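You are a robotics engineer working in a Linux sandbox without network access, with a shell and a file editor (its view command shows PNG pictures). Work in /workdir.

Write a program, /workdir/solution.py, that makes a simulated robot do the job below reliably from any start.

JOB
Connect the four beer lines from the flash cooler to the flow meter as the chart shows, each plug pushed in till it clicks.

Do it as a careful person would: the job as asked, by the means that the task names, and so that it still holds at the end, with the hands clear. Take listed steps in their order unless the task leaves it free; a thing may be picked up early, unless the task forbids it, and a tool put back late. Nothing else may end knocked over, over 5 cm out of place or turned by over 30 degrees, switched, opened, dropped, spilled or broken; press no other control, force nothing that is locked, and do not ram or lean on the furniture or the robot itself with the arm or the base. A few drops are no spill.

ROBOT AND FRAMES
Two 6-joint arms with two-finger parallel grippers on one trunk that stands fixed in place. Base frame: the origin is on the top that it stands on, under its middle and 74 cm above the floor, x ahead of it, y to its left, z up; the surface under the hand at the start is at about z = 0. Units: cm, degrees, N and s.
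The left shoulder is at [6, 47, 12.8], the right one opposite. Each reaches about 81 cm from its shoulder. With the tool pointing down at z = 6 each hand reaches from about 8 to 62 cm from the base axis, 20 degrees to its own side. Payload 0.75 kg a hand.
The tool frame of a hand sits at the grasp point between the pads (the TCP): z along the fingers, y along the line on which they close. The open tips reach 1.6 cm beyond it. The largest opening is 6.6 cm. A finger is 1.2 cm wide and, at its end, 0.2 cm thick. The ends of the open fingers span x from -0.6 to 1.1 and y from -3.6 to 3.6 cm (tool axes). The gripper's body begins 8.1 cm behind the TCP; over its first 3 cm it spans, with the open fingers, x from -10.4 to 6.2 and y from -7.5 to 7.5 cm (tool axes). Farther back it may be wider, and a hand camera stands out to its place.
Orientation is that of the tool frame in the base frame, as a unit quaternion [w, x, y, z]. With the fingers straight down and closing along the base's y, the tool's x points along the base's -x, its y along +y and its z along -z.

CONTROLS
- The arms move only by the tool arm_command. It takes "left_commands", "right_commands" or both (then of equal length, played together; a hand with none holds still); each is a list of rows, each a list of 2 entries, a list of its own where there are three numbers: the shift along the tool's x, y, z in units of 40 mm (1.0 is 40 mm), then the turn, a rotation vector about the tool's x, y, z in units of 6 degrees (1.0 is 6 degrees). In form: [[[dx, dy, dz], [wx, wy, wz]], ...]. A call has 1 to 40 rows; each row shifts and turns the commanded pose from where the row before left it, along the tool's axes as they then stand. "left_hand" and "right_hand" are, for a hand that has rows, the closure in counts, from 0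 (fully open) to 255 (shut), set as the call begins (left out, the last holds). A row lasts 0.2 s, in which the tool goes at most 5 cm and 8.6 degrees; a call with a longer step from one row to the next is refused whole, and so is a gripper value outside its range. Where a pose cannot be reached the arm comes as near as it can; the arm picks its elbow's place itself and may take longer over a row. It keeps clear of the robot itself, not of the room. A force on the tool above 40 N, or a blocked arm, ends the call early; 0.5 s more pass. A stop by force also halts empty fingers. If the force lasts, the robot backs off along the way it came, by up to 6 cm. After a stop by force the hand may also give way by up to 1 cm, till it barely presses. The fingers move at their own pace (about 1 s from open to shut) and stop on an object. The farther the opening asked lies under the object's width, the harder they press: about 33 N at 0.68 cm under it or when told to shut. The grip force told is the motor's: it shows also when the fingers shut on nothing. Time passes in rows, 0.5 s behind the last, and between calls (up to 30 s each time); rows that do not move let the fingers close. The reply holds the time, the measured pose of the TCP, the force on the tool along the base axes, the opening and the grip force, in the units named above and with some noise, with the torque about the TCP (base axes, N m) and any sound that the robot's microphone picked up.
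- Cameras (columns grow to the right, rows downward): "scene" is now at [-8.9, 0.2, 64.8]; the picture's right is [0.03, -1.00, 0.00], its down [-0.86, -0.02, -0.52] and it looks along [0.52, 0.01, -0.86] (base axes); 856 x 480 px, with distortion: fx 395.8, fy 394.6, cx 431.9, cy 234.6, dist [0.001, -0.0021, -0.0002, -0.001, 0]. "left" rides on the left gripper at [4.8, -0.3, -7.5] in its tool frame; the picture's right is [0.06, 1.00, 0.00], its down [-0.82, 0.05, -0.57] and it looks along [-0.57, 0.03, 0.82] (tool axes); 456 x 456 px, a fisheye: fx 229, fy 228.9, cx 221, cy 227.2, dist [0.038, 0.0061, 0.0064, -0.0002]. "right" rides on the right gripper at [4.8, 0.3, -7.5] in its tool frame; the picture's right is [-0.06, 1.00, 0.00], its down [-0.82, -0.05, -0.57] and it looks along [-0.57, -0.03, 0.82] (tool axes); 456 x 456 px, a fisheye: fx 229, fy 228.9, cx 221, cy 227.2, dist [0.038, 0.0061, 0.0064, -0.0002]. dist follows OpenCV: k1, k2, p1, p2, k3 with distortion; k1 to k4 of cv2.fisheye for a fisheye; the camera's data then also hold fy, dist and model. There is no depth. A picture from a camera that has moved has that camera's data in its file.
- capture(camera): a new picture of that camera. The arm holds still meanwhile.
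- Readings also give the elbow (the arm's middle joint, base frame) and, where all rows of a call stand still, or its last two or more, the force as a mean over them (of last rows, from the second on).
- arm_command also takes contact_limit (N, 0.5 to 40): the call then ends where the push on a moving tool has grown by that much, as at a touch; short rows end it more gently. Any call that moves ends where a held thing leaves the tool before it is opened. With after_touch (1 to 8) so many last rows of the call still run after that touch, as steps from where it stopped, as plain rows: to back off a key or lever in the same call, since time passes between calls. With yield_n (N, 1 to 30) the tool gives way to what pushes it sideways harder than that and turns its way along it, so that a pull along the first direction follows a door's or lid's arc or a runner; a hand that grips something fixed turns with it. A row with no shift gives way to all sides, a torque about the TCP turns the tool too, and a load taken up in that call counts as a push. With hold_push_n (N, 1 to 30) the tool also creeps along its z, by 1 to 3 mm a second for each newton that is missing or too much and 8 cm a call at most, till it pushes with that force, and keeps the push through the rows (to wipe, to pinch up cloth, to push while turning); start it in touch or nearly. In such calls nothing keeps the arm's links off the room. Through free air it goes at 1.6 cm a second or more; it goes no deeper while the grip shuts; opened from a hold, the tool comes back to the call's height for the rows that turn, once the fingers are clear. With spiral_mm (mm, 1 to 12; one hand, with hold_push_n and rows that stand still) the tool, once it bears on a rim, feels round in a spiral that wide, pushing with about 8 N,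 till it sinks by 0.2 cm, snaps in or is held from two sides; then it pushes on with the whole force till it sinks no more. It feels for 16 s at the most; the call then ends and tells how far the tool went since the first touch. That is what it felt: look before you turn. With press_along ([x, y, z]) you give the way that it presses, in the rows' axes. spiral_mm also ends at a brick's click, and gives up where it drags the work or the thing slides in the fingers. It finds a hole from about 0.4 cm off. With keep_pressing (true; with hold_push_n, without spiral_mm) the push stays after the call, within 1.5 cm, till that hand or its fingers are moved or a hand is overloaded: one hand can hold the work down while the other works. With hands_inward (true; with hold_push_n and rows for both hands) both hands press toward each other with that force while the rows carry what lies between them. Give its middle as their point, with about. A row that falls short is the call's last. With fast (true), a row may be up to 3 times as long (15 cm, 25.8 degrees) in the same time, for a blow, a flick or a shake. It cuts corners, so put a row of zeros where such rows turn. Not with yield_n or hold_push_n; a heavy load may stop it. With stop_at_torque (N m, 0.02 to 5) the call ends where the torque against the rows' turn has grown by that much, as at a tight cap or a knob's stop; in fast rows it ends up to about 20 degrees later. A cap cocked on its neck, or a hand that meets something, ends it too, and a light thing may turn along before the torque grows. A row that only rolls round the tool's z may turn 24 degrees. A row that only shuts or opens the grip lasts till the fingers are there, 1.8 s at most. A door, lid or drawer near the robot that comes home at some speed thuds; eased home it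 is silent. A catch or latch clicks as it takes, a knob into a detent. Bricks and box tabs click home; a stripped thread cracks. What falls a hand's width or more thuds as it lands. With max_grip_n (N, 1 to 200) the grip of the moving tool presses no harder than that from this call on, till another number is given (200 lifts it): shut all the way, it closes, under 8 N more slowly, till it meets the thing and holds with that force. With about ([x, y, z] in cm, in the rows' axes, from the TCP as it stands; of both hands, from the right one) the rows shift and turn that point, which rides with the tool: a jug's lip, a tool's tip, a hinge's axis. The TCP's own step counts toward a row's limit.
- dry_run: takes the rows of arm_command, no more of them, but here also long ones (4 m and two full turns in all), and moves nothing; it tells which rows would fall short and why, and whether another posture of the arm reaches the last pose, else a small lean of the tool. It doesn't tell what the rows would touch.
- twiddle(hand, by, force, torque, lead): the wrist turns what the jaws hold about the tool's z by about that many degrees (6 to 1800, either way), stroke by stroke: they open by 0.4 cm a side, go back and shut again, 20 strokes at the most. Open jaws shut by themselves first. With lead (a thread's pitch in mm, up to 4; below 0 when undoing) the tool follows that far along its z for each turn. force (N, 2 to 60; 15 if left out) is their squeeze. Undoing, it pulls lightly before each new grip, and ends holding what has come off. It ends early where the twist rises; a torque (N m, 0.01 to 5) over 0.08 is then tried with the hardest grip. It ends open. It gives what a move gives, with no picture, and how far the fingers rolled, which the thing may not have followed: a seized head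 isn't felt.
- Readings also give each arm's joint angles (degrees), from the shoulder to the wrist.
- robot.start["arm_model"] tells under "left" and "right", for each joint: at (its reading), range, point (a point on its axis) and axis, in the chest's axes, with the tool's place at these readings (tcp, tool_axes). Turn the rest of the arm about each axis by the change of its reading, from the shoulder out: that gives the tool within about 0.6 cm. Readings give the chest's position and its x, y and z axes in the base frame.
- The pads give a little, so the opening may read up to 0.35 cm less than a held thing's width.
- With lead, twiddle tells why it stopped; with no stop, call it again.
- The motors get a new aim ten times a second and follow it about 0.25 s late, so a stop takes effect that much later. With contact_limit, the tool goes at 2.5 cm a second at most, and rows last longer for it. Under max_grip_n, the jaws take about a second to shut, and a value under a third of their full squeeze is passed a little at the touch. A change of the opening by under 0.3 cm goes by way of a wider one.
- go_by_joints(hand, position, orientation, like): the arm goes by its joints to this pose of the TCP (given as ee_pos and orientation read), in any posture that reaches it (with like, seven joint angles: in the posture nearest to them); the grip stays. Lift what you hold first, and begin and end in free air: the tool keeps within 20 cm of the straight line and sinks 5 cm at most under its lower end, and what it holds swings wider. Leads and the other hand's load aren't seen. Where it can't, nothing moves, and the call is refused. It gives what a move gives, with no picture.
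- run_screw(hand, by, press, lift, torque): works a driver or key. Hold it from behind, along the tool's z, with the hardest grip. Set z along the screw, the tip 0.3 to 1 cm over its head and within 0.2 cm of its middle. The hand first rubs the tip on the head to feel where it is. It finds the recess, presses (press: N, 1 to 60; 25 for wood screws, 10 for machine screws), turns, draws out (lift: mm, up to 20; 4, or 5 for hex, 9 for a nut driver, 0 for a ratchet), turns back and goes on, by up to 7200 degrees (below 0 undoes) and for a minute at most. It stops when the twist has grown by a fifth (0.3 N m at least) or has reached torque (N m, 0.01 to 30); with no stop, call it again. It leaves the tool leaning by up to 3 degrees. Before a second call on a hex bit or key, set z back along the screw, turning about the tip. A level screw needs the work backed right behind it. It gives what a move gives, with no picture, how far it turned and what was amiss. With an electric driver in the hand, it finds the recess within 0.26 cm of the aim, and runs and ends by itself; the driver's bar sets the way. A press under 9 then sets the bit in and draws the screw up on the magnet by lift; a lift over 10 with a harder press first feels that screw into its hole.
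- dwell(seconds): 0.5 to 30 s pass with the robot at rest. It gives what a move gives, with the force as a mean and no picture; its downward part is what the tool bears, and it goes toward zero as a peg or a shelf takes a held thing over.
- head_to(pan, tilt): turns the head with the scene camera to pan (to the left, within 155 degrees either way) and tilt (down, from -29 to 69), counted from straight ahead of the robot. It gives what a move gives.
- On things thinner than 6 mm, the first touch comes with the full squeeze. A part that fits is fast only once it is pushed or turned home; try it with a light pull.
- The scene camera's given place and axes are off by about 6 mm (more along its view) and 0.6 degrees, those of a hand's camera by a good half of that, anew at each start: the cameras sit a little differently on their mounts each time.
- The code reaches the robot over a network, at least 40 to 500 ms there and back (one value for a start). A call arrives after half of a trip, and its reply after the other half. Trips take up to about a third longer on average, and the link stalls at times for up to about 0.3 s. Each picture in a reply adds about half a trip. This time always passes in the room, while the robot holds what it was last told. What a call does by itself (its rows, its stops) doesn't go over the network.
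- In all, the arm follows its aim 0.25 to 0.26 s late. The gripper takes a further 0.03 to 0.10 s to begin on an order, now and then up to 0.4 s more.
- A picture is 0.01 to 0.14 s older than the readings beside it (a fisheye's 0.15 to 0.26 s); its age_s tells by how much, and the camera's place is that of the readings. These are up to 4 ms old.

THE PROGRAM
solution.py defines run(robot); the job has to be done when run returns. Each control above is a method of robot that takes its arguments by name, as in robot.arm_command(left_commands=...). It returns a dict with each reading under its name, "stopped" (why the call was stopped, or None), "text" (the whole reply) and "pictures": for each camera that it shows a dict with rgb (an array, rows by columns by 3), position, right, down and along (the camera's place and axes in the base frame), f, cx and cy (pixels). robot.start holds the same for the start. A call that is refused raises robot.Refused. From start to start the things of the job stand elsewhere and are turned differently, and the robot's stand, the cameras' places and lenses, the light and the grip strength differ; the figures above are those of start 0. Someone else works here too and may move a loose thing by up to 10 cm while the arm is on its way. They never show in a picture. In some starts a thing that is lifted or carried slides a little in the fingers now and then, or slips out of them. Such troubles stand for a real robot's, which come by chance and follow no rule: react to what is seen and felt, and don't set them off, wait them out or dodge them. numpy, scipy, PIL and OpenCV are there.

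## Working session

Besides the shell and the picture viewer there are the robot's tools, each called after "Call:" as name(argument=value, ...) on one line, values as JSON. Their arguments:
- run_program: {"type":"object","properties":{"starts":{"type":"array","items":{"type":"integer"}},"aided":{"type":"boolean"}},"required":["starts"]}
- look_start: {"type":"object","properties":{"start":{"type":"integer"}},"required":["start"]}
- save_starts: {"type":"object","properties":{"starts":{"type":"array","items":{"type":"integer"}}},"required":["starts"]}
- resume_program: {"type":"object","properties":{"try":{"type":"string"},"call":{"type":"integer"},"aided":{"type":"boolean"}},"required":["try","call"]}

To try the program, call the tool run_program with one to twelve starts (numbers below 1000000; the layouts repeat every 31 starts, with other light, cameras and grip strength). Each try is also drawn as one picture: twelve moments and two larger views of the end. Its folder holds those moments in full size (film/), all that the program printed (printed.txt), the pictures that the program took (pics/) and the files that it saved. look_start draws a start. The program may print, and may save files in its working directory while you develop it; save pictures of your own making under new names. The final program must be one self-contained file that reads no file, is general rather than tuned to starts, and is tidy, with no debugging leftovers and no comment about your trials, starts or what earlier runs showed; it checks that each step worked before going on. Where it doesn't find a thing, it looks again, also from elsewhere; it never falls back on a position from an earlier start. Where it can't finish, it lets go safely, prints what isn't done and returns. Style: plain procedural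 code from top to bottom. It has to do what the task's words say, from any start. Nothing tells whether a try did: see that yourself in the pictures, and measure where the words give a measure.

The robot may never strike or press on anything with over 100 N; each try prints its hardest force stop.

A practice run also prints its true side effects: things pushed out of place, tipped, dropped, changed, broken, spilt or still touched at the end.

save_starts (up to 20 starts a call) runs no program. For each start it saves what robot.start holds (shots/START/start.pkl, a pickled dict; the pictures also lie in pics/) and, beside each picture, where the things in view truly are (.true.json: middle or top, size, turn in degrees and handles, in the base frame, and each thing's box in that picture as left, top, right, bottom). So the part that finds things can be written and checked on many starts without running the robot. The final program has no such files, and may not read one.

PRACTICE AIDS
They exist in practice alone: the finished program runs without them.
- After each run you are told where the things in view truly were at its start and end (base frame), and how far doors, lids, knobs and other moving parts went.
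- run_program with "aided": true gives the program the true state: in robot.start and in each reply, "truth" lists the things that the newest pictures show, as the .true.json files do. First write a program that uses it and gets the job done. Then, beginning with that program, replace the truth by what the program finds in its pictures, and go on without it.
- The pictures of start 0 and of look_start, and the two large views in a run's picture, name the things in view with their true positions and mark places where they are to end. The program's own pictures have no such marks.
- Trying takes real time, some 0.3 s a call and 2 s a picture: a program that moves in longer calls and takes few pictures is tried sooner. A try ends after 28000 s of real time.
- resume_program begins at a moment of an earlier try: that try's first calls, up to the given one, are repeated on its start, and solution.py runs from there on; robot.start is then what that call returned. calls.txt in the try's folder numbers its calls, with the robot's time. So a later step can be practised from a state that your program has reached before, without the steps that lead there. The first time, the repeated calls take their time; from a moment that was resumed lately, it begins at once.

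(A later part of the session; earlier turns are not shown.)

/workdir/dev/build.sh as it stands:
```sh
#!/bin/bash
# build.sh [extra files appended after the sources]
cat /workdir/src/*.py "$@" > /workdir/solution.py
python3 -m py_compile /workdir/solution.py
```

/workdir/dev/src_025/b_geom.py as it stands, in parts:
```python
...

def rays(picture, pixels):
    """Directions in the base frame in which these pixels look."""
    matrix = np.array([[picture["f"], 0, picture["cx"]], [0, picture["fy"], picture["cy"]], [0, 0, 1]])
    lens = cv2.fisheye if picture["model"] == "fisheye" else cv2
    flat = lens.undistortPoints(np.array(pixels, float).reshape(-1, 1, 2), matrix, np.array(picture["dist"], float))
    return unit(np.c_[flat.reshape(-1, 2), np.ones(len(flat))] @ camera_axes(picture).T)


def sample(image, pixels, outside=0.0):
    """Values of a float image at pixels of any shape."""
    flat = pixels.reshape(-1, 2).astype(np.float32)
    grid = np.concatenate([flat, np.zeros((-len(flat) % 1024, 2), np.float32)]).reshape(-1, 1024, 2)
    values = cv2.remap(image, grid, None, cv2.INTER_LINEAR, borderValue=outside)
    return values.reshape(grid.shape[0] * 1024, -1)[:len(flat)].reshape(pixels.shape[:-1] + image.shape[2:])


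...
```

```bash
cd /workdir; sed -n 481,935p solution.py
```

```text
        return ring_match(picture, edges, spot + rows @ ways, frame) - np.square(rows[:, 0] / depth)

    return spot + search(score, np.zeros(3), [depth, 0.12, 0.12], 8) @ ways


# ---------------------------------------------------------------- arms
# A pose is [x, y, z, yaw, pitch, roll]. At zero angles the fingers point down; pitch leans their tips
# toward yaw, which is the way a held plug points, and roll turns the hand about that way.

def tool_frame(pose):
    return Rotation.from_euler("ZXY", [pose[3], pose[5], 180 - pose[4]], degrees=True).as_matrix()


def wrapped(angle):
    return (angle + 180) % 360 - 180


def shifted(pose, shift):
    return pose + np.r_[shift, 0, 0, 0]


def slant(pose):
    """The upward direction that runs midway between the fingers of a rolled hand."""
    return turn("ZX", [pose[3], pose[5]]) @ UP


def raised(pose, height):
    return shifted(pose, height * slant(pose))


def pose_of(position, frame, yaw_near):
    yaw, roll, lean = Rotation.from_matrix(frame).as_euler("ZXY", degrees=True)
    return np.r_[position, yaw_near + wrapped(yaw - yaw_near), wrapped(180 - lean), roll]


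def arm_chain(start, hand):
    """An arm's joint axes, ranges and tool in the base frame, as they stand at the start."""
    model, chest = start["arm_model"][hand], np.array(start["chest axes"], float)
    chain = {name: np.array(model[name], float)[JOINTS] for name in ("at", "range", "point", "axis")}
    chain["point"] = chain["point"] @ chest + start["chest position"]
    chain["axis"] = unit(chain["axis"] @ chest)
    chain["tcp"] = np.array(model["tcp"]) @ chest + start["chest position"]
    chain["tool"] = Rotation.from_matrix((np.array(model["tool_axes"]) @ chest).T).as_matrix()
    return chain


def forward(chain, joints):
    """The tool's position and frame at these joint angles, and its motion for a radian of each joint."""
    turns = Rotation.from_rotvec(chain["axis"] * (joints - chain["at"])[:, None], degrees=True).as_matrix()
    frame, shift, points, axes = np.eye(3), np.zeros(3), [], []
    for point, axis, rotation in zip(chain["point"], chain["axis"], turns):
        points.append(frame @ point + shift)
        axes.append(frame @ axis)
        shift = shift + frame @ (point - rotation @ point)
        frame = frame @ rotation
    position = frame @ chain["tcp"] + shift
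    return position, frame @ chain["tool"], np.c_[np.cross(axes, position - np.array(points)), 20 * np.array(axes)].T


def inverse(chain, joints, pose):
    """The joint angles near the given ones that put the tool at a pose, or None."""
    wanted = tool_frame(pose)
    for _ in range(25):
        position, frame, motion = forward(chain, joints)
        error = np.r_[pose[:3] - position, 20 * Rotation.from_matrix(wanted @ frame.T).as_rotvec()]
        if np.linalg.norm(error) < 0.005:
            return joints
        step = np.degrees(np.linalg.solve(motion.T @ motion + 0.3 * np.eye(6), motion.T @ error))
        joints = joints + step * min(1, 20 / np.abs(step).max())
    return None


def between(first, last, step, swing):
    """Poses on the straight way from first (left out) to last, at most step cm and swing degrees apart."""
    change = last - first
    count = int(max(np.linalg.norm(change[:3]) / step, np.linalg.norm(change[3:]) / swing)) + 1
    return [first + change * (i + 1) / count for i in range(count)]


def route_margin(chain, joints, poses):
    """By how many degrees the arm stays off its stops, its full stretch and a straight wrist along a route."""
    margin = np.inf
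    for first, last in zip(poses, poses[1:]):
        for pose in between(first, last, 10, 20):
            joints = inverse(chain, joints, pose)
            if joints is None:
                return -np.inf
            margin = min(margin, *(joints - chain["range"][:, 0]), *(chain["range"][:, 1] - joints),
                         (joints[2] - STRAIGHT_ELBOW) / 2, joints[4] - 5)
            if margin < 0:
                return margin
    return margin


def take_readings(rig, reply):
    for hand in HANDS:
        arm = rig[hand]
        w, x, y, z = reply[hand + "_orientation"]
        arm["pose"] = pose_of(reply[hand + "_ee_pos"], Rotation.from_quat([x, y, z, w]).as_matrix(), arm["aim"][3])
        coarse = np.array(reply[hand + "_joint angles"], float)[JOINTS]
        fine = inverse(arm["chain"], coarse, arm["pose"])
        arm["joints"] = coarse if fine is None else fine
        arm["width"], arm["force"] = reply[hand + "_width"], np.array(reply[hand + "_contact_force"])
    rig["clicked"] |= any(line.startswith("heard") and ("snap" in line or "click" in line)
                          for line in reply["text"].splitlines())


def command(rig, hand, poses, opening=None, **options):
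    """Send the hand's aim through these poses, a row each. Returns whether nothing stopped it."""
    arm, robot, rows = rig[hand], rig["robot"], []
    for first, last in zip([arm["aim"]] + poses, poses):
        frame = tool_frame(first)
        swing = Rotation.from_matrix(frame.T @ tool_frame(last)).as_rotvec(degrees=True)
        rows.append([((last[:3] - first[:3]) @ frame / 4).tolist(), (swing / 6).tolist()])
    if opening is not None:
        options[hand + "_hand"] = round(255 * (1 - opening / FULL_OPENING))
    for first in range(0, len(rows), 40):
        try:
            reply = robot.arm_command(**{hand + "_commands": rows[first:first + 40]}, **options)
        except robot.Refused:
            return False
        arm["aim"] = poses[first:first + 40][-1]
        take_readings(rig, reply)
        if reply["stopped"]:
            arm["aim"], arm["lead"], arm["hindered"] = arm["pose"], np.zeros(6), True
            return False
    return True


def aim_with_lead(arm, joints, lead):
    return pose_of(*forward(arm["chain"], joints + lead)[:2], arm["aim"][3])


def move(rig, hand, pose, step=3.0, opening=None, **options):
    """Go straight to a pose through free air. Returns whether the hand got there unhindered.

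    A joint trails its aim by its dead band, so the aim leads by that much in the way the joint is going.
    What stops the hand on its way may be a line, so the plugs that are in then count as tugged.
    """
    arm = rig[hand]
    before = near_end = joints = arm["joints"]
    for passed in between(arm["pose"], pose, 4, 10):
        near_end, joints = joints, inverse(arm["chain"], joints, passed)
        if joints is None:
            return False
    way = np.sign(joints - near_end) * (np.abs(joints - near_end) > 0.025)
    lead = np.where(way == 0, arm["lead"], way * DEAD_BAND)
    aim = aim_with_lead(arm, joints, lead)
    aim[3] = pose[3] + wrapped(aim[3] - pose[3])
    poses = between(arm["aim"], aim, step, min(2.2 * step + 1, 6.7))
    poses[-1:] = [(poses[-2] + 2 * aim) / 3, aim, aim] if len(poses) > 1 else [aim, aim]
    if not command(rig, hand, poses, opening, **options):
        rig["tugged"].update(rig["plugged"])
        return False
    moved = (arm["joints"] - before) * way > 0.06
    arm["lead"] = np.where(moved, lead, np.clip(joints + lead - arm["joints"], -DEAD_BAND, DEAD_BAND))
    arm["aim"] = aim_with_lead(arm, arm["joints"], arm["lead"])
    return bool(np.linalg.norm(arm["pose"][:3] - pose[:3]) < 2.5)


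def follow(rig, hand, poses, step=2.0, opening=None):
    """Go through these poses slowly, and stop at whatever holds the hand back. Returns whether it got through."""
    return all(move(rig, hand, pose, step, opening, contact_limit=GENTLE) for pose in poses)


def bring(rig, hand, point, place, tool):
    """Move a point given in the tool's axes to a place, with the tool in this frame. Returns whether it got there."""
    return move(rig, hand, pose_of(place - tool @ point, tool, 0), 1.0)


def tool_point(arm, point):
    """Where a point given in the tool's axes is now."""
    return arm["pose"][:3] + tool_frame(arm["pose"]) @ point


def press(rig, hand, pose, point, way, force, shakes=0):
    """Aim so that the hand, if something holds it at a pose, pushes there with a force along way and no other.

    Shaking the joints across their dead bands lets the hand give way to the sides.
    Returns whether the arm could push so hard.
    """
    arm = rig[hand]
    joints = inverse(arm["chain"], arm["joints"], pose)
    if joints is None:
        return False
    _, frame, motion = forward(arm["chain"], joints)
    torques = motion.T @ np.r_[way, np.cross(frame @ point, way) / 20] * force / 100
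    going = np.sign(np.linalg.lstsq(motion, np.r_[way, 0, 0, 0], rcond=None)[0])
    swings = 1.3 * np.sign(np.sin(np.outer(np.arange(shakes) + 0.3, [3.1, 1.6, 2.1, 2.6, 1.3, 1.9])))
    poses = [arm["aim"]]
    for signs in [*swings, going]:
        aim = aim_with_lead(arm, joints, np.degrees(torques / STIFFNESS) + signs * DEAD_BAND)
        poses += between(poses[-1], aim, 0.6, 2.5) + [aim]
    return command(rig, hand, poses[1:] + poses[-1:] * (0 if force < 15 else 4))


def relax(rig, hand):
    """Stop pushing, without moving the hand."""
    arm = rig[hand]
    command(rig, hand, between(arm["aim"], arm["pose"], 0.8, 3))
    arm["lead"] = np.zeros(6)


def touch(rig, hand, shift):
    """Shift the hand until it meets something. Returns whether it did."""
    aim = rig[hand]["aim"]
    return not command(rig, hand, between(aim, shifted(aim, shift), 0.2, 5), contact_limit=4)


def touch_down(rig, hand, depth, ease=0.4):
    """Lower the hand by at most depth until it meets something, then ease off."""
    if touch(rig, hand, -depth * slant(rig[hand]["aim"])):
        command(rig, hand, [raised(rig[hand]["aim"], ease)])


def set_opening(rig, hand, opening):
    command(rig, hand, [rig[hand]["aim"]] * 5, opening)


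def look(rig, hand):
    """A picture from a hand's camera, with the camera's place corrected."""
    picture = dict(rig["robot"].capture(camera=hand)["pictures"][hand])
    picture["position"] = picture["position"] + tool_frame(rig[hand]["pose"]) @ rig[hand]["camera"]
    return picture


def make_rig(robot):
    """All that the program knows: of each hand its chain, aim and readings, and of the job how far it has come."""
    rig = {"robot": robot, "view": None, "clicked": False, "plugged": {}, "tugged": set(), "misses": [], "failures": [],
           "tries": dict.fromkeys(JOBS, 0), "setbacks": dict.fromkeys(JOBS, 0)}
    for hand in HANDS:
        rig[hand] = {"chain": arm_chain(robot.start, hand), "aim": np.zeros(6), "lead": np.zeros(6),
                     "hindered": False, "camera": np.zeros(3), "offset": np.zeros(3), "rows": {}}
    take_readings(rig, robot.start)
    for hand in HANDS:
        rig[hand]["aim"] = rig[hand]["pose"]
    return rig



# ---------------------------------------------------------------- planning
# Each hand has its own idea of where things are; its offset leads there from the head camera's.
# A plan names its kind ("plug in", "move" or "pull"), the hand, what it is to take and its poses on the way.

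def hold_pose(centre, yaw, pitch, roll):
    """The pose at which the fingers lie on a level plug's body, or on a hose."""
    offset = [-0.1 - 0.018 * pitch, 0, HOLD_HEIGHT + 0.015 * abs(roll)]
    return np.r_[centre + turn("ZX", [yaw, roll]) @ offset, yaw, pitch, roll]


def row_of(rig, hand, name):
    """A unit's row of sockets as a hand finds it: its middle and its frame."""
    return rig[hand]["rows"].get(name, (rig["rows"][name] + rig[hand]["offset"], np.eye(3)))


def socket_of(rig, hand, job):
    colour, name = job
    return row_places(*row_of(rig, hand, name))[CHART[colour][name]]


def socket_in_scene(rig, job):
    colour, name = job
    return row_places(rig["rows"][name], np.eye(3))[CHART[colour][name]]


def other_end(job):
    return job[0], "cooler" if job[1] == "meter" else "meter"


def outward(rig, job):
    """The side, 1 for left and -1 for right, on which a job's unit stands beside the other."""
    return np.sign(rig["rows"][job[1]][1] - rig["rows"][other_end(job)[1]][1])


def obstacles(rig, hand):
    """Boxes (low corner, high corner) around the robot, the units, what stands near them and the plugs that are in."""
    boxes = [row_of(rig, hand, name)[0] + box for name in KEEP_OUT for box in np.array(KEEP_OUT[name])]
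    boxes += [socket_of(rig, hand, job) + [[-4, -0.8, -0.8], [0, 0.8, 0.8]] for job in rig["plugged"]]
    return np.array(boxes + ROBOT_BOXES)


def clearance(rig, hand, poses):
    """The least room that the hand has along a route, after an allowance for the error of its readings."""
    boxes, balls = obstacles(rig, hand), np.concatenate([HAND_BALLS, np.multiply(HAND_BALLS, [1, -1, 1, 1])])
    passed = [pose for first, last in zip(poses, poses[1:]) for pose in between(first, last, 3, 12)]
    points = np.array([pose[:3] + balls[:, :3] @ tool_frame(pose).T for pose in passed])[:, :, None]
    outside = np.maximum(boxes[:, 0] - points, points - boxes[:, 1])
    distances = np.linalg.norm(np.maximum(outside, 0), axis=3) + np.minimum(outside.max(3), 0)
    return float((distances.min((0, 2)) - balls[:, 3] - 0.3 - 0.06 * np.abs(balls[:, 2])).min())


def route_score(rig, hand, poses, tight=0):
    """Above 0 if the hand can go through these poses from its parking place. The last tight ones may near a unit."""
    room = clearance(rig, hand, poses[:len(poses) - tight])
    if room < 0:
        return room
    margin = route_margin(rig[hand]["chain"], rig[hand]["parked"], [PARK[hand]] + poses)
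    return min(margin, 6 * room, 14)


def way_down(rig, grasp):
    """Poses from high up to a grasp on the table. The second, for a first look, keeps well off the units."""
    above, face = raised(grasp, 7), rig["rows"]["meter"][0]
    above[0] -= 2.5 * ramp(grasp[0], face - 16, face - 10)
    return [np.r_[min(above[0], face - 12), above[1], 20, grasp[3], min(grasp[4], 30), grasp[5]],
            above, raised(grasp, HOVER), grasp]


def way_across(rig, grasp, goal):
    """Poses that lift a plug, draw it back from the units and turn it above a goal."""
    back = rig["rows"]["meter"][0] - 17
    return [raised(grasp, 7),
            np.r_[min(grasp[0], back), 0.85 * grasp[1] + 0.15 * goal[1], 13, grasp[3], min(grasp[4], 30), grasp[5]],
            np.r_[min(goal[0], back), goal[1], 13, goal[3], min(goal[4], 30), goal[5]]]


def way_in(rig, hand, job, pitch, roll):
    """Poses that bring a held plug in front of a job's socket, and into it."""
    way = row_of(rig, hand, job[1])[1][:, 0]
    home = hold_pose(socket_of(rig, hand, job) - (BODY_HALF + 0.4) * way, heading(way), pitch, roll)
    return [shifted(home, [-14, 0, 9]), shifted(home, [-8, 0, 3]), home]


def best_plan(rig, job, plans):
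    """The plan with the best score, or None. It counts against a plan if its hand and lean have failed at this job."""
    def worth(plan):
        alike = [1 + np.sum(np.abs(grasp - plan["down"][-1])[4:] < 4)
                 for failed, hand, grasp in rig["failures"] if (failed, hand) == (job, plan["hand"])]
        return plan["score"] - 3 * sum(alike)

    return max(plans, key=worth, default=None)


def first_good(plans):
    """The first good one among a few of these plans, else the best of them, or None."""
    found = []
    for plan in itertools.islice(filter(None, plans), 6):
        if plan["score"] > GOOD_PLAN:
            return plan
        found.append(plan)
    return max(found, key=lambda plan: plan["score"], default=None)


def plan_plugging(rig, job, place, yaw):
    """The best plan that takes a plug from the table straight to its socket, or None."""
    plans = []
    for hand, pitch in itertools.product(HANDS, PITCHES[job[1]]):
        if job[1] not in rig[hand]["rows"]:
            continue
        centre = place + rig[hand]["offset"] * [1, 1, 0]
        grasps = [way_down(rig, hold_pose(centre, yaw, pitch, roll)) for roll in ROLLS if abs(roll) <= 20]
        entries = [way_in(rig, hand, job, pitch, roll) for roll in (0, -12, 12, -24, 24)]
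        down = max(grasps, key=lambda poses: route_score(rig, hand, poses) - 0.02 * abs(poses[-1][5]) ** 1.7)
        entry = max(entries, key=lambda poses: route_score(rig, hand, poses, 1) - 0.15 * abs(poses[-1][5]))
        across = way_across(rig, down[-1], entry[1]) + [entry[1]]
        score = route_score(rig, hand, down + across + [entry[2]], 1)
        if score > 0:
            aside = abs(entry[-1][1] - rig[hand]["chain"]["point"][0, 1])
            score -= 0.2 * abs(down[-1][5]) + 0.05 * abs(entry[-1][5]) + 0.04 * pitch + 0.7 * max(aside - PUSH_REACH, 0)
            plans.append({"kind": "plug in", "hand": hand, "centre": centre, "yaw": yaw, "down": down, "across": across,
                          "score": score})
    return best_plan(rig, job, plans)


def plan_transfer(rig, job, kind, place, yaw, rest_place, rest_yaw):
    """The best plan that takes a plug or a hose from one place on the table to another, or None."""
    plans, rolls = [], [roll for roll in ROLLS if kind == "move" or abs(roll) <= 20]
    for hand, flip, pitch, roll in itertools.product(HANDS, (0, -180, 180), (5, 25, 45), rolls):
        offset = rig[hand]["offset"] * [1, 1, 0]
        down = way_down(rig, hold_pose(place + offset, yaw + flip, pitch, roll))
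        if abs(yaw + flip) > 200 or route_score(rig, hand, down) <= 0:
            continue
        rest = hold_pose(rest_place + offset, yaw + flip + wrapped(rest_yaw - yaw), pitch, 0)
        across = way_across(rig, down[-1], rest) + [raised(rest, 3)]
        score = route_score(rig, hand, down + across + [rest])
        if score > 0:
            plans.append({"kind": kind, "hand": hand, "centre": place + offset, "yaw": yaw, "down": down, "across": across,
                          "score": score - 0.008 * roll ** 2 - 0.02 * abs(flip) - 0.05 * abs(pitch - 20)})
    return best_plan(rig, job, plans)


def bare_share(rig, places, ahead, aside):
    """How much of the table is bare within these distances of each place."""
    around = np.array(list(itertools.product(np.linspace(-ahead, ahead, 21), np.linspace(-aside, aside, 21), [0])))
    return sample(rig["masks"]["table"], project(rig["scene"], places[:, None] + around)).mean(1)


def resting_places(rig, job, near):
    """Places and yaws on the bare table from which a plug can be taken straight to its socket, the best first."""
    socket, side = socket_in_scene(rig, job), outward(rig, job)
    places = np.array([[socket[0] - back, socket[1] + side * aside, BODY_RADIUS]
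                       for aside, back in itertools.product(range(-6, 22, 3), range(13, 29, 3))])
    if other_end(job) in rig["plugged"]:
        places = places[np.linalg.norm(places - socket_in_scene(rig, other_end(job)), axis=1) < LINE_REACH]
    for index in np.argsort(np.linalg.norm(places - near, axis=1) - 100 * bare_share(rig, places, 2.5, 5))[:16]:
        plans = [plan_plugging(rig, job, places[index], side * yaw) for yaw in (65, 95)]
        if all(plan and plan["score"] > GOOD_PLAN for plan in plans):
            yield places[index], side * 70


def plan_moving(rig, job, place, yaw):
    """A plan that lays a plug where it can be taken to its socket from, or None."""
    rests = itertools.islice(resting_places(rig, job, place), 4)
    return first_good(plan_transfer(rig, job, "move", place, yaw, *rest) for rest in rests)


def misses_near(rig, colour, place):
    """How often a hand's camera has not found what the head camera showed of a line near this place."""
    return sum(other == colour and np.linalg.norm(missed - place) < 3 for other, missed in rig["misses"])


def free_hose(rig, job):
    """Places and yaws at which a job's hose can be taken: off the units, and where it no longer hangs from a socket."""
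    middle, hung = np.mean(list(rig["rows"].values()), 0), other_end(job) in rig["plugged"]
    return [(spot, yaw) for _, spot, yaw in find_hose(rig["scene"], rig["masks"], job[0], middle - [25, 0, 0], 42)
            if spot[0] < middle[0] - 2 and not (hung and np.linalg.norm(spot - socket_in_scene(rig, other_end(job))) < 14)]


def pulling_goals(rig, job, place, spot):
    """Where to take a hose from a spot so that its plug, trailing from a place, comes to lie best; the best first."""
    middle, length = np.mean(list(rig["rows"].values()), 0), np.linalg.norm(spot - place)
    goals = np.array([[middle[0] - back, middle[1] + aside, HOSE_RADIUS]
                      for back, aside in itertools.product(range(14, 36, 3), range(-28, 31, 3))])
    if other_end(job) in rig["plugged"]:
        anchor = socket_in_scene(rig, other_end(job))
        goals = goals[np.linalg.norm(goals - anchor, axis=1) < max(LINE_REACH - length, np.linalg.norm(spot - anchor))]
    goals = goals[np.linalg.norm(goals - place, axis=1) > length + 5]
    ends = goals + length * unit(place - goals)
    wanted = socket_in_scene(rig, job) + [-22, 4 * outward(rig, job), 0]
    cost = (np.linalg.norm((ends - wanted) * [1, 0.5, 0], axis=1) + 0.2 * np.linalg.norm(goals - spot, axis=1)
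            + 2 * np.maximum(ends[:, 0] - middle[0] + 13, 0))
    return goals[np.argsort(cost - 20 * bare_share(rig, ends, 4, 4))] if len(goals) else goals


def plan_pulling(rig, job, place, _):
    """A plan that draws a plug into the open by its hose, or None. A plug without a place is at the hose's far end.

    The hose is taken near the plug, where it crosses no other and has not been missed before.
    """
    def trouble(found):
        spot = found[0]
        failed = sum(other == job and np.linalg.norm((grasp[:3] - spot)[:2]) < 4 for other, _, grasp in rig["failures"])
        return (np.linalg.norm(spot - place) + 8 * failed + 20 * misses_near(rig, job[0], spot)
                - 60 * bare_share(rig, spot[None], 4, 4)[0])

    anchor, spots = socket_in_scene(rig, other_end(job)) * [1, 1, 0], free_hose(rig, job)
    if spots and place is None:
        end = max((spot for spot, _ in spots), key=lambda spot: np.linalg.norm(spot - anchor))
        place = end + 6 * unit(end - anchor)
    return first_good(plan_transfer(rig, job, "pull", spot, yaw, goal, yaw) for spot, yaw in sorted(spots, key=trouble)
                      if 5 < np.linalg.norm(spot - place) < 35 for goal in pulling_goals(rig, job, place, spot)[:5:4])


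# ---------------------------------------------------------------- looking around
```

```bash
cd /workdir; sed -n 936,1440p solution.py
```

```text
def unhook(rig, hand):
    """Free a finger from a line's loop: go where the loop is slack, and rise straight out of it."""
    middle, own_side = np.mean([row_of(rig, hand, name)[0] for name in KEEP_OUT], 0), np.sign(PARK[hand][1])
    for aside in (0, 4, 8, 12):
        low = np.array([middle[0] - 8, middle[1] + own_side * aside, 11, 0, 15, 0])
        poses = [low, shifted(low, [-4, 0, 19])]
        if route_score(rig, hand, poses) > 0:
            follow(rig, hand, poses, opening=3.0)
            return


def swing_to_parking(rig, hand):
    """Take a hand that has no straight way to its parking place there by its joints."""
    arm, robot = rig[hand], rig["robot"]
    x, y, z, w = Rotation.from_matrix(tool_frame(PARK[hand])).as_quat().tolist()
    try:
        reply = robot.go_by_joints(hand=hand, position=PARK[hand][:3].tolist(), orientation=[w, x, y, z],
                                   like=np.insert(arm["parked"], 2, 0).tolist())
    except robot.Refused:
        return
    arm["aim"] = PARK[hand]
    take_readings(rig, reply)
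    if reply["stopped"]:
        arm["aim"] = arm["pose"]


def park(rig, hand):
    """Raise the hand and take it to its place at the side, out of the head camera's view. Returns whether it got there."""
    arm, back = rig[hand], rig["rows"]["meter"][0] - 15
    for limit in (GENTLE, GENTLE, 1.5 * GENTLE, 2 * GENTLE):
        pose, arm["hindered"] = arm["pose"], False
        way_up = [shifted(pose, [-3 * (pose[0] > back), 0, 5]),
                  np.r_[min(pose[0], back), pose[1], 22, pose[3], min(pose[4], 30), pose[5]]] if pose[2] < 18 else []
        for pose in way_up + [PARK[hand]]:
            if not arm["hindered"]:
                move(rig, hand, pose, contact_limit=limit)
        if np.linalg.norm(arm["pose"][:3] - PARK[hand][:3]) < 5:
            return True
        (unhook if arm["hindered"] else swing_to_parking)(rig, hand)
    print(f"The {hand} hand is held back and cannot go on.")
    return False


def look_over_table(rig, view):
    """Keep a new picture from the head camera, taken with the head turned to this view."""
    if view != rig["view"]:
        rig["robot"].head_to(pan=view[0], tilt=view[1])
        rig["robot"].dwell(seconds=0.5)
    rig["view"], rig["scene"] = view, rig["robot"].capture(camera="scene")["pictures"]["scene"]
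    rig["masks"] = colour_masks(rig["scene"])


def calibrate(rig, hand):
    """Find where the hand's camera sits, from its view of the open fingers over the table."""
    arm = rig[hand]
    picture = rig["robot"].capture(camera=hand)["pictures"][hand]
    return camera_offset(picture, arm["pose"][:3], tool_frame(arm["pose"]), arm["width"])


def survey(rig, hand, name):
    """Find a unit's row of sockets with a hand's camera, from as many places as it takes."""
    middle, inward = rig["rows"][name], -1 if hand == "left" else 1
    for back, aside in ((12, 0), (12, -5), (14, -9), (15, 0), (10, -3)):
        pose = np.array([middle[0] - back, middle[1] + inward * aside, 14, 0, 45, 0])
        if route_score(rig, hand, [shifted(pose, [-4, 0, 6]), pose]) < 3:
            continue
        if move(rig, hand, shifted(pose, [-4, 0, 6])) and follow(rig, hand, [pose], 3.0):
            row = fit_row(look(rig, hand), middle)
            if row and np.linalg.norm(row[0] - middle) < 7:
                rig[hand]["rows"][name] = row
                rig[hand]["offset"] = np.mean([row[0] - rig["rows"][key] for key, row in rig[hand]["rows"].items()], 0)
                return


def still_plugged(rig, job):
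    """Whether the head camera sees its line's colour right in front of a job's socket."""
    around = np.array(list(itertools.product(np.arange(-3, 0, 0.3), np.arange(-2, 2.1, 0.3), [0])))
    return sample(rig["masks"][job[0]], project(rig["scene"], socket_in_scene(rig, job) + around)).mean() > 0.14


def loose_plugs(rig, colour):
    """A line's loose plugs in the head camera's picture, as {job: (score, centre, yaw)}."""
    middle, found = np.mean(list(rig["rows"].values()), 0), []
    taken = [project(rig["scene"], socket_in_scene(rig, job) - [1.5, 0, 0]) for job in rig["plugged"] if job[0] == colour]
    for score, centre, yaw in find_plugs(rig["scene"], rig["masks"], colour, middle - [25, 0, 0], 52):
        behind = any(centre[0] > row[0] + 1.5 and abs(centre[1] - row[1]) < 13 for row in rig["rows"].values())
        in_socket = any(np.linalg.norm(project(rig["scene"], centre) - pixel) < 12 for pixel in taken)
        score *= 0.6 ** misses_near(rig, colour, centre)
        if score > 0.3 and not behind and not in_socket and centre[0] < middle[0] + 10:
            found.append((score, centre, yaw))
    found.sort(key=lambda plug: -plug[0])
    jobs = [job for job in JOBS if job[0] == colour and job not in rig["plugged"]]
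    choices = [dict(zip(order, found)) for order in itertools.permutations(jobs)]
    return min(choices, key=lambda plugs: sum(score ** 4 * (centre[1] - rig["rows"][job[1]][1]) ** 2
                                              for job, (score, centre, _) in plugs.items()))


# ---------------------------------------------------------------- taking a plug and putting it down

def plug_on_table(picture, colour, centre, yaw, searching):
    """The centre and yaw of the plug that a hand's picture shows at a place or, searching, near it; or None."""
    guesses = [(centre, yaw)]
    if searching:
        found = find_plugs(picture, colour_masks(picture), colour, centre, 6, yaw + np.arange(-30, 31, 10))
        guesses = [(spot, way) for _, spot, way in found[:4]]
    for spot, way in guesses:
        view = unit(spot - picture["position"])
        fits = [fit_plug(picture, colour, spot - nearer * view, turn("ZX", [way, rolled]), [0.8, 0.6, 0.6, 8, 5, 10])
                for nearer, rolled in ((0, 0), (1, 0), (0.5, 22.5))]
        spot, frame, quality = max(fits, key=lambda fit: fit[2])
        if quality > GOOD_FIT:
            return spot, yaw + wrapped(heading(frame[:, 0]) - yaw)
    return None


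def hose_on_table(picture, colour, centre, yaw, searching):
    """The nearest point of the hose that a hand's picture shows near a place, and its yaw; or None."""
    found = find_hose(picture, colour_masks(picture), colour, centre, 5 if searching else 2)
    if not found:
        return None
    _, spot, way = min(found, key=lambda place: np.linalg.norm(place[1] - centre) - 3 * place[0])
    axis = turn("z", way)[:, 0]
    return spot + axis * np.clip((centre - spot) @ axis, -1, 1), yaw + wrapped(2 * (way - yaw)) / 2


def held_plug(rig, hand, picture, colour, hold):
    """The held plug's centre and frame in the tool's axes, or None. It may have slid or dipped since its last hold."""
    tcp, tool = rig[hand]["pose"][:3], tool_frame(rig[hand]["pose"])
    centre, frame, fits = tcp + tool @ hold[0], tool @ hold[1], []

    def worth(fit):
        return fit[2] - 0.05 * np.linalg.norm(fit[0] - centre) - 0.15 * np.linalg.norm(fit[1][:, 0] - frame[:, 0])

    for slips, least in (([(0, 0), (0.5, 0), (-0.5, 0), (0, 7), (0, -7)], GOOD_FIT + 0.04),
                         (itertools.product((-2, -1, 0, 1), (-18, 0, 18)), GOOD_FIT)):
        fits += [fit_plug(picture, colour, centre + slid * frame[:, 0], frame @ turn("y", dipped), [0.5, 0.15, 0.3, 4, 5, 1.5])
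                 for slid, dipped in slips]
        best = max(fits, key=worth)
        if best[2] > least:
            return tool.T @ (best[0] - tcp), tool.T @ best[1]
    return None


def holding(rig, hand, radius=BODY_RADIUS):
    """Whether the fingers are shut on something as thick as a plug's body, or on something of this radius."""
    return -0.42 < rig[hand]["width"] - 2 * radius < 0.2


def aim_grasp(rig, plan, colour):
    """Bring the open fingers above what a plan is to take, by sight. Returns its centre and the grasp, or None."""
    hand, grasp, seen = plan["hand"], plan["down"][-1], (plan["centre"], plan["yaw"])
    arm, turned, sight = rig[hand], grasp[3] - plan["yaw"], hose_on_table if plan["kind"] == "pull" else plug_on_table
    if not (move(rig, hand, plan["down"][0], opening=2.6) and follow(rig, hand, plan["down"][1:2])):
        return None
    seen = sight(look(rig, hand), colour, *seen, True)
    if seen is None:
        rig["misses"].append((colour, plan["centre"] - arm["offset"] * [1, 1, 0]))
        return None
    for looks in range(3):
        misread = np.clip(seen[0] - plan["centre"], -1.5, 1.5)
        grasps = [hold_pose(seen[0], seen[1] + turned, grasp[4], grasp[5] + more) for more in (0, -5, 5, -10, 10, -15, 15)]
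        grasp = next((pose for pose in grasps if abs(pose[5]) < 39
                      and clearance(rig, hand, [shifted(raised(pose, up), -misread) for up in (HOVER, 0)]) > -0.2), None)
        if grasp is None:
            return None
        if looks and np.linalg.norm(np.cross(arm["pose"][:3] - grasp[:3], slant(grasp))) < 0.6:
            break
        if not follow(rig, hand, [raised(grasp, HOVER)], 1.5):
            return None
        if looks < 2:
            seen = sight(look(rig, hand), colour, *seen, False) or seen
    return seen[0], grasp


def pick_up(rig, plan, colour):
    """Shut the fingers on what a plan is to take. Returns its centre and frame in the tool's axes, or None.

    A hose may lie on others, so it is also tried higher up.
    A plug that is to be pushed into its socket has to lie well between the fingers.
    """
    hand, radius = plan["hand"], HOSE_RADIUS if plan["kind"] == "pull" else BODY_RADIUS
    aimed = aim_grasp(rig, plan, colour)
    if aimed is None:
        return None
    centre, grasp = aimed
    follow(rig, hand, [raised(grasp, height) for height in (2.1, 1.3)], 1.0)
    touch_down(rig, hand, 2.8)
    set_opening(rig, hand, 2 * radius + 0.25)
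    touch_down(rig, hand, 1.6, max(radius / 2 - 0.009 * abs(grasp[5]), 0.15))
    set_opening(rig, hand, 0)
    for _ in range(3 * (plan["kind"] == "pull")):
        if rig[hand]["width"] < 0.34:
            set_opening(rig, hand, 1.8)
            follow(rig, hand, [raised(rig[hand]["pose"], 1.2)], 1.0)
            set_opening(rig, hand, 0)
    if not holding(rig, hand, radius):
        return None
    tool = tool_frame(grasp)
    hold = tool.T @ (centre - grasp[:3]), tool.T @ turn("ZX", [grasp[3], grasp[5]])
    if plan["kind"] != "plug in":
        return hold
    seen = held_plug(rig, hand, look(rig, hand), colour, hold)
    if seen is None:
        return None
    ahead, aside, above = (seen[0] - hold[0]) @ hold[1]
    return seen if abs(ahead) < 1.0 and abs(aside) < 0.5 and -1.87 < seen[0] @ hold[1][:, 2] and above < 0.8 else None


def drawn_off(pose):
    """The pose at which the fingers are clear of whatever lay between them at this one."""
    return shifted(pose, 2 * UP - 2 * tool_frame(pose)[:, 2])


def let_go(rig, hand):
    set_opening(rig, hand, 3.0)
    move(rig, hand, drawn_off(rig[hand]["pose"]), 1.0)


def lay_down(rig, hand):
    """Lower what the hand holds to the table, clear of the units, and let go of it."""
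    pose, back = rig[hand]["pose"], rig["rows"]["meter"][0] - 14
    if pose[0] > back + 3 and pose[2] > 4:
        follow(rig, hand, [shifted(pose, [back - 4 - pose[0], 0, 1])], 1.5)
    pose = rig[hand]["pose"]
    follow(rig, hand, [np.r_[pose[:2], min(pose[2], 5), pose[3:]]], 1.5)
    touch_down(rig, hand, 4.5)
    let_go(rig, hand)


# ---------------------------------------------------------------- plugging in

def finger_gap(rig, hand, picture, hold):
    """A mask of the pixels that show what lies beyond the shut fingers and their plug."""
    arm = rig[hand]
    tcp, tool, side = arm["pose"][:3], tool_frame(arm["pose"]), arm["width"] / 2 + 0.12
    depths = np.linspace(-6, 4, 12)
    gap = np.array([[-1.05, side, z] for z in depths] + [[-1.05, -side, z] for z in depths[::-1]])
    parts = ((-BODY_HALF, BODY_RADIUS + 0.08), (BODY_HALF, BODY_RADIUS + 0.08), (TIP, STEM_RADIUS + 0.05))
    plug = hold[0] + np.concatenate([circle(radius, 16) + [along, 0, 0] for along, radius in parts]) @ hold[1].T
    free = np.zeros(picture["rgb"].shape[:2], np.uint8)
    cv2.fillPoly(free, [np.rint(project(picture, tcp + gap @ tool.T)).astype(np.int32)], 1)
    for points in (plug[:32], plug[16:]):
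        cv2.fillPoly(free, [cv2.convexHull(np.rint(project(picture, tcp + points @ tool.T)).astype(np.int32))], 0)
    return free.astype(np.float32)


def tip_of(hold):
    return hold[0] + TIP * hold[1][:, 0]


def bring_tip(rig, hand, hold, place, tool):
    """Move the held plug's tip to a place near the sockets. Returns whether it got there, still held."""
    return bring(rig, hand, tip_of(hold), place, tool) and holding(rig, hand)


def levelled(job, hold, tool):
    """The tool's frame, pitched so that the held plug is near level; None if that would take too much."""
    pose, rise = pose_of(np.zeros(3), tool, 0), np.degrees(np.arcsin((tool @ hold[1])[2, 0]))
    wanted = pose[4] - rise + np.clip(rise, -6, 10)
    pose[4] = np.clip(wanted, min(PITCHES[job[1]]) - 4, 55)
    return tool_frame(pose) if abs(pose[4] - wanted) < 6 else None


def sight_socket(rig, hand, job, hold, near, touching):
    """The plug's hold and the middle of the job's socket near a place, each as the hand's camera sees it or None.

    While the plug's tip is touching the unit, that gives the socket's distance.
    """
    picture, frame = look(rig, hand), row_of(rig, hand, job[1])[1]
    hold = held_plug(rig, hand, picture, job[0], hold)
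    if hold is None:
        return None, None
    if touching:
        near = near + frame[:, 0] * ((tool_point(rig[hand], tip_of(hold)) - near) @ frame[:, 0])
    bounds = (1.6, 0.02, SHADED_SOCKET) if touching else (2.5, 1.0, CLEAR_SOCKET)
    return hold, fit_socket(picture, finger_gap(rig, hand, picture, hold), near, frame, *bounds)


def touch_face(rig, hand, hold, place, way, tool):
    """Set the held plug's tip lightly against a unit at a place. Returns whether the hand got there."""
    arm = rig[hand]
    if not all(bring_tip(rig, hand, hold, place - back * way, tool) for back in (2.2, 1.2)):
        return False
    for _ in range(3):
        touch(rig, hand, 3.0 * way)
        touched = arm["pose"]
        press(rig, hand, touched, tip_of(hold), way, 4)
        if (arm["pose"][:3] - touched[:3]) @ way < 0.3:
            break
    return True


def back_off(rig, hand, way):
    relax(rig, hand)
    move(rig, hand, shifted(rig[hand]["pose"], -1.2 * way), 1.0)


def slide_in(rig, hand, hold, goal, way, tool):
    """Feed the held plug's tip to a place on a unit's face and push lightly. Returns whether its stem went in."""
    arm, tip, stray = rig[hand], tip_of(hold), np.zeros(3)
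    for back in (1.9, 1.3, 0.8, 0.35):
        if not bring_tip(rig, hand, hold, goal - back * way + stray, tool):
            return False
        stray = 0.35 * (back < 1) * np.cross(way, np.cross(tool_point(arm, tip) - goal, way))
    line, depth = pose_of(goal + stray - tool @ tip, tool, 0), -0.1
    for force in (0, 3, 6, 9, 12):
        stuck = force > 3 and depth < 0.3
        press(rig, hand, shifted(line, min(depth + 0.4, FIRST_STOP) * way), tip, way, force - stuck, shakes=8 * stuck)
        depth = (tool_point(arm, tip) - goal) @ way
        if depth > FIRST_STOP - 0.25 or force > 3 and depth < 0.45 or not holding(rig, hand):
            break
    return depth > 0.7 and holding(rig, hand)


def enter_socket(rig, hand, job, hold):
    """Find a job's socket past the held plug and slide the plug's stem into it. Returns the last hold, or None."""
    frame, socket, tool = row_of(rig, hand, job[1])[1], socket_of(rig, hand, job), tool_frame(rig[hand]["pose"])
    way, up = frame[:, 0], frame[:, 2]
    for aside in (0, 1.3, -1.3):
        if not bring_tip(rig, hand, hold, socket + frame @ [-4.5, aside, -1.3], tool):
            return None
        hold, seen = sight_socket(rig, hand, job, hold, socket, False)
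        if hold is None or seen is not None:
            break
    if seen is None:
        return None
    for places in BORE_SEARCH:
        socket, tool = socket if seen is None else seen, levelled(job, hold, tool)
        if tool is None or not touch_face(rig, hand, hold, socket - 0.9 * up, way, tool):
            return None
        hold, seen = sight_socket(rig, hand, job, hold, socket, True)
        back_off(rig, hand, way)
        if hold is None:
            return None
        for aside, above in places if seen is not None else ():
            if slide_in(rig, hand, hold, seen + frame @ [0, aside, above + SAG], way, tool):
                return hold
            back_off(rig, hand, way)
    return None


def push_till_click(rig, hand, pose, point, way, forces):
    """Push ever harder on a plug that the hand meets at a pose, until there is a click. Returns whether there was one."""
    arm, home = rig[hand], shifted(pose, 0.45 * way)
    for force in forces:
        missed = (arm["pose"][:3] - home[:3]) @ way > 1.5
        if rig["clicked"] or missed or np.linalg.norm(arm["force"]) > 33 or not press(rig, hand, home, point, way, force):
            break
    relax(rig, hand)
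    return rig["clicked"]


def push_home(rig, hand, job, hold):
    """Push a plug whose stem is in its socket till it clicks; if need be, from behind its body. Returns whether it did.

    A plug that does not click is drawn out again.
    """
    arm, way, corner = rig[hand], row_of(rig, hand, job[1])[1][:, 0], np.array([-0.6, 0, FINGER_END])
    tool, rear = tool_frame(arm["pose"]), tool_point(arm, tip_of(hold)) - (TIP + BODY_HALF) * way
    if push_till_click(rig, hand, arm["pose"], hold[0], way, (16, 21, 25)):
        return True
    for _ in range(2):
        set_opening(rig, hand, 2.3)
        for back in (2.2, 1.6, 1.1):
            bring(rig, hand, corner, rear - back * way, tool)
        set_opening(rig, hand, 1.05)
        bring(rig, hand, corner, rear - 0.6 * way, tool)
        if push_till_click(rig, hand, pose_of(rear - tool @ corner, tool, 0), corner, way, (4, 12, 20, 25, 29, 32)):
            return True
    set_opening(rig, hand, 0)
    move(rig, hand, shifted(arm["pose"], -3 * way), 1.0)
    return False


def push_again(rig, job):
    """Make sure of a plug that is in: take it as it was held, and push once more."""
    hand, seat = rig["plugged"][job]
    above = drawn_off(seat)
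    poses = [shifted(above, [-12, 0, 9]), shifted(above, [-3, 0, 4]), above, seat]
    if move(rig, hand, poses[0], opening=3.0) and follow(rig, hand, poses[1:], 1.0):
        set_opening(rig, hand, 0)
        if holding(rig, hand):
            rig["clicked"] = False
            push_till_click(rig, hand, rig[hand]["pose"], np.zeros(3), row_of(rig, hand, job[1])[1][:, 0], (16, 21, 25))
        let_go(rig, hand)


# ---------------------------------------------------------------- the job

def carry_out(rig, job, plan):
    """Take a plug or its hose, and plug it in or lay it elsewhere as the plan says. Returns whether that went well."""
    hand, radius = plan["hand"], HOSE_RADIUS if plan["kind"] == "pull" else BODY_RADIUS
    hold = pick_up(rig, plan, job[0])
    if hold is None:
        let_go(rig, hand)
        return False
    poses = [raised(rig[hand]["pose"], 7)] + plan["across"][1:]
    carried = all(follow(rig, hand, [pose]) and holding(rig, hand, radius) for pose in poses)
    if carried and plan["kind"] == "plug in":
        rig["clicked"] = False
        hold = enter_socket(rig, hand, job, hold)
        seat = shifted(rig[hand]["pose"], [0.3, 0, 0])
        if hold is not None and push_home(rig, hand, job, hold):
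            rig["plugged"][job] = hand, seat
            let_go(rig, hand)
            return True
    if rig[hand]["width"] > 0.3:
        lay_down(rig, hand)
    return carried and plan["kind"] != "plug in"


def covered_plugs(rig, job, plugs):
    """How many loose plugs of other lines would come to lie under the hose from a job's socket."""
    socket, angles = socket_in_scene(rig, job), np.linspace(0, np.pi / 2, 10)[:, None]
    middle = (socket + socket_in_scene(rig, other_end(job))) / 2
    arch = middle + np.cos(angles) * (socket - middle) + np.sin(angles) * [-18, 0, 0]
    return sum(np.linalg.norm((arch - centre)[:, :2], axis=1).min() < 5
               for other, (_, centre, _) in plugs.items() if other[0] != job[0])


def next_step(rig, plugs, unseen_too):
    """The job to work on next and its plan, or None.

    Plugs go first that cover no others and that lie near the units. A plug that fails is moved, then pulled.
    """
    def urgency(job):
        score, centre, _ = plugs[job]
        return rig["tries"][job] // 4, score < SURE, covered_plugs(rig, job, plugs), rig["setbacks"][job] // 2, -centre[0]

    planners = [plan_plugging, plan_moving, plan_pulling]
    for job in sorted(plugs, key=urgency):
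        first, poor = (0, 0, 1, 2)[rig["setbacks"][job] % 4], None
        for planner in planners[first:] + planners[:first]:
            plan = planner(rig, job, *plugs[job][1:])
            if plan and plan["score"] > POOR_PLAN:
                return job, plan
            poor = poor or plan
        if poor:
            return job, poor
    for job in sorted(JOBS, key=rig["tries"].get):
        plan = unseen_too and job not in rig["plugged"] and plan_pulling(rig, job, None, None)
        if plan:
            return job, plan
    return None


def prepare(rig):
    """Park the hands, set their cameras and find the sockets. Returns whether both units were found."""
    for hand in HANDS:
        first = calibrate(rig, hand)
        move(rig, hand, PARK[hand], 4.0, FULL_OPENING)
        rig[hand]["parked"] = rig[hand]["joints"]
        rig[hand]["camera"] = max(first, calibrate(rig, hand), key=lambda fit: fit[1])[0]
    for view in VIEWS:
        look_over_table(rig, view)
        rig["rows"] = rows_in_scene(rig["scene"])
        if rig["rows"]:
            break
    else:
        return False
    for hand, names in (("left", ("cooler", "meter")), ("right", ("meter",))):
        for name in names:
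            survey(rig, hand, name)
        park(rig, hand)
    return True


def connect_lines(rig):
    """Work step by step, with a new look before each, till all plugs are in or nothing more can be done.

    At the end, the plugs whose lines may have been tugged get another push.
    """
    idle = 0
    for _ in range(MOST_STEPS):
        look_over_table(rig, VIEWS[idle % len(VIEWS)])
        if not idle:
            rig["plugged"] = {job: seat for job, seat in rig["plugged"].items() if still_plugged(rig, job)}
        if len(rig["plugged"]) == len(JOBS) or idle == 2 * len(VIEWS):
            break
        plugs = {job: plug for colour in CHART for job, plug in loose_plugs(rig, colour).items()}
        step = next_step(rig, plugs, idle >= len(VIEWS))
        idle = 0 if step else idle + 1
        if step:
            job, plan = step
            rig["tries"][job] += 1
            if carry_out(rig, job, plan):
                rig["setbacks"][job] = 0
            else:
                rig["setbacks"][job] += 1
                rig["failures"].append((job, plan["hand"], plan["down"][-1]))
            if not park(rig, plan["hand"]):
                return
    for job in sorted(rig["tugged"] & set(rig["plugged"])):
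        push_again(rig, job)
        if not park(rig, rig["plugged"][job][0]):
            return


def run(robot):
    rig = make_rig(robot)
    if prepare(rig):
        connect_lines(rig)
    for colour, name in JOBS:
        if (colour, name) not in rig["plugged"]:
            print(f"Not done: the {colour} line is not plugged into the {name}.")
```

```bash
cd /workdir; python3 - <<'E'
import glob
for f in sorted(glob.glob('src/*.py')):
    s=open(f).read().strip('\n')+'\n'
    if not f.endswith('i_job.py'): s+='\n\n'
    open(f,'w').write(s)
E
bash dev/build.sh; python3 - <<'E'
import re,ast
s=open('/workdir/solution.py').read()
print(len(s.splitlines()), max(map(len,s.splitlines())), s.count('\n\n\n\n'))
t=ast.parse(s)
names=[n.name for n in t.body if isinstance(n,ast.FunctionDef)]+[x.id for n in t.body if isinstance(n,ast.Assign) for x in n.targets]
print([n for n in names if len(re.findall(r'\b'+n+r'\b',s))<2])
old=''.join(open(f).read() for f in sorted(__import__('glob').glob('/workdir/dev/src_025/*.py')))
print(ast.dump(ast.parse(old))==ast.dump(t))
print([l for l in s.splitlines() if 'open(' in l or 'truth' in l or 'print(' in l])
E
python3 -m pyflakes solution.py 2>&1 | head
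```

```text
1441 132 0
['rays', 'run']
True
['    print(f"The {hand} hand is held back and cannot go on.")', '            print(f"Not done: the {colour} line is not plugged into the {name}.")']
python3.13: No module named pyflakes
```

```bash
cd /workdir; grep -n "rays" -r src dev/*.py | head; python3 - <<'E'
import re
s=open('src/b_geom.py').read()
a=s.index('def rays('); b=s.index('def sample(')
open('dev/rays_fn.txt','w').write(s[a:b])
open('src/b_geom.py','w').write(s[:a]+s[b:])
E
bash dev/build.sh; grep -c "rays" solution.py; wc -l solution.py; python3 -c "import solution; print('ok')"; cp solution.py dev/clean_027.py
```

```text
src/b_geom.py:38:def rays(picture, pixels):
0
1433 solution.py
ok
```

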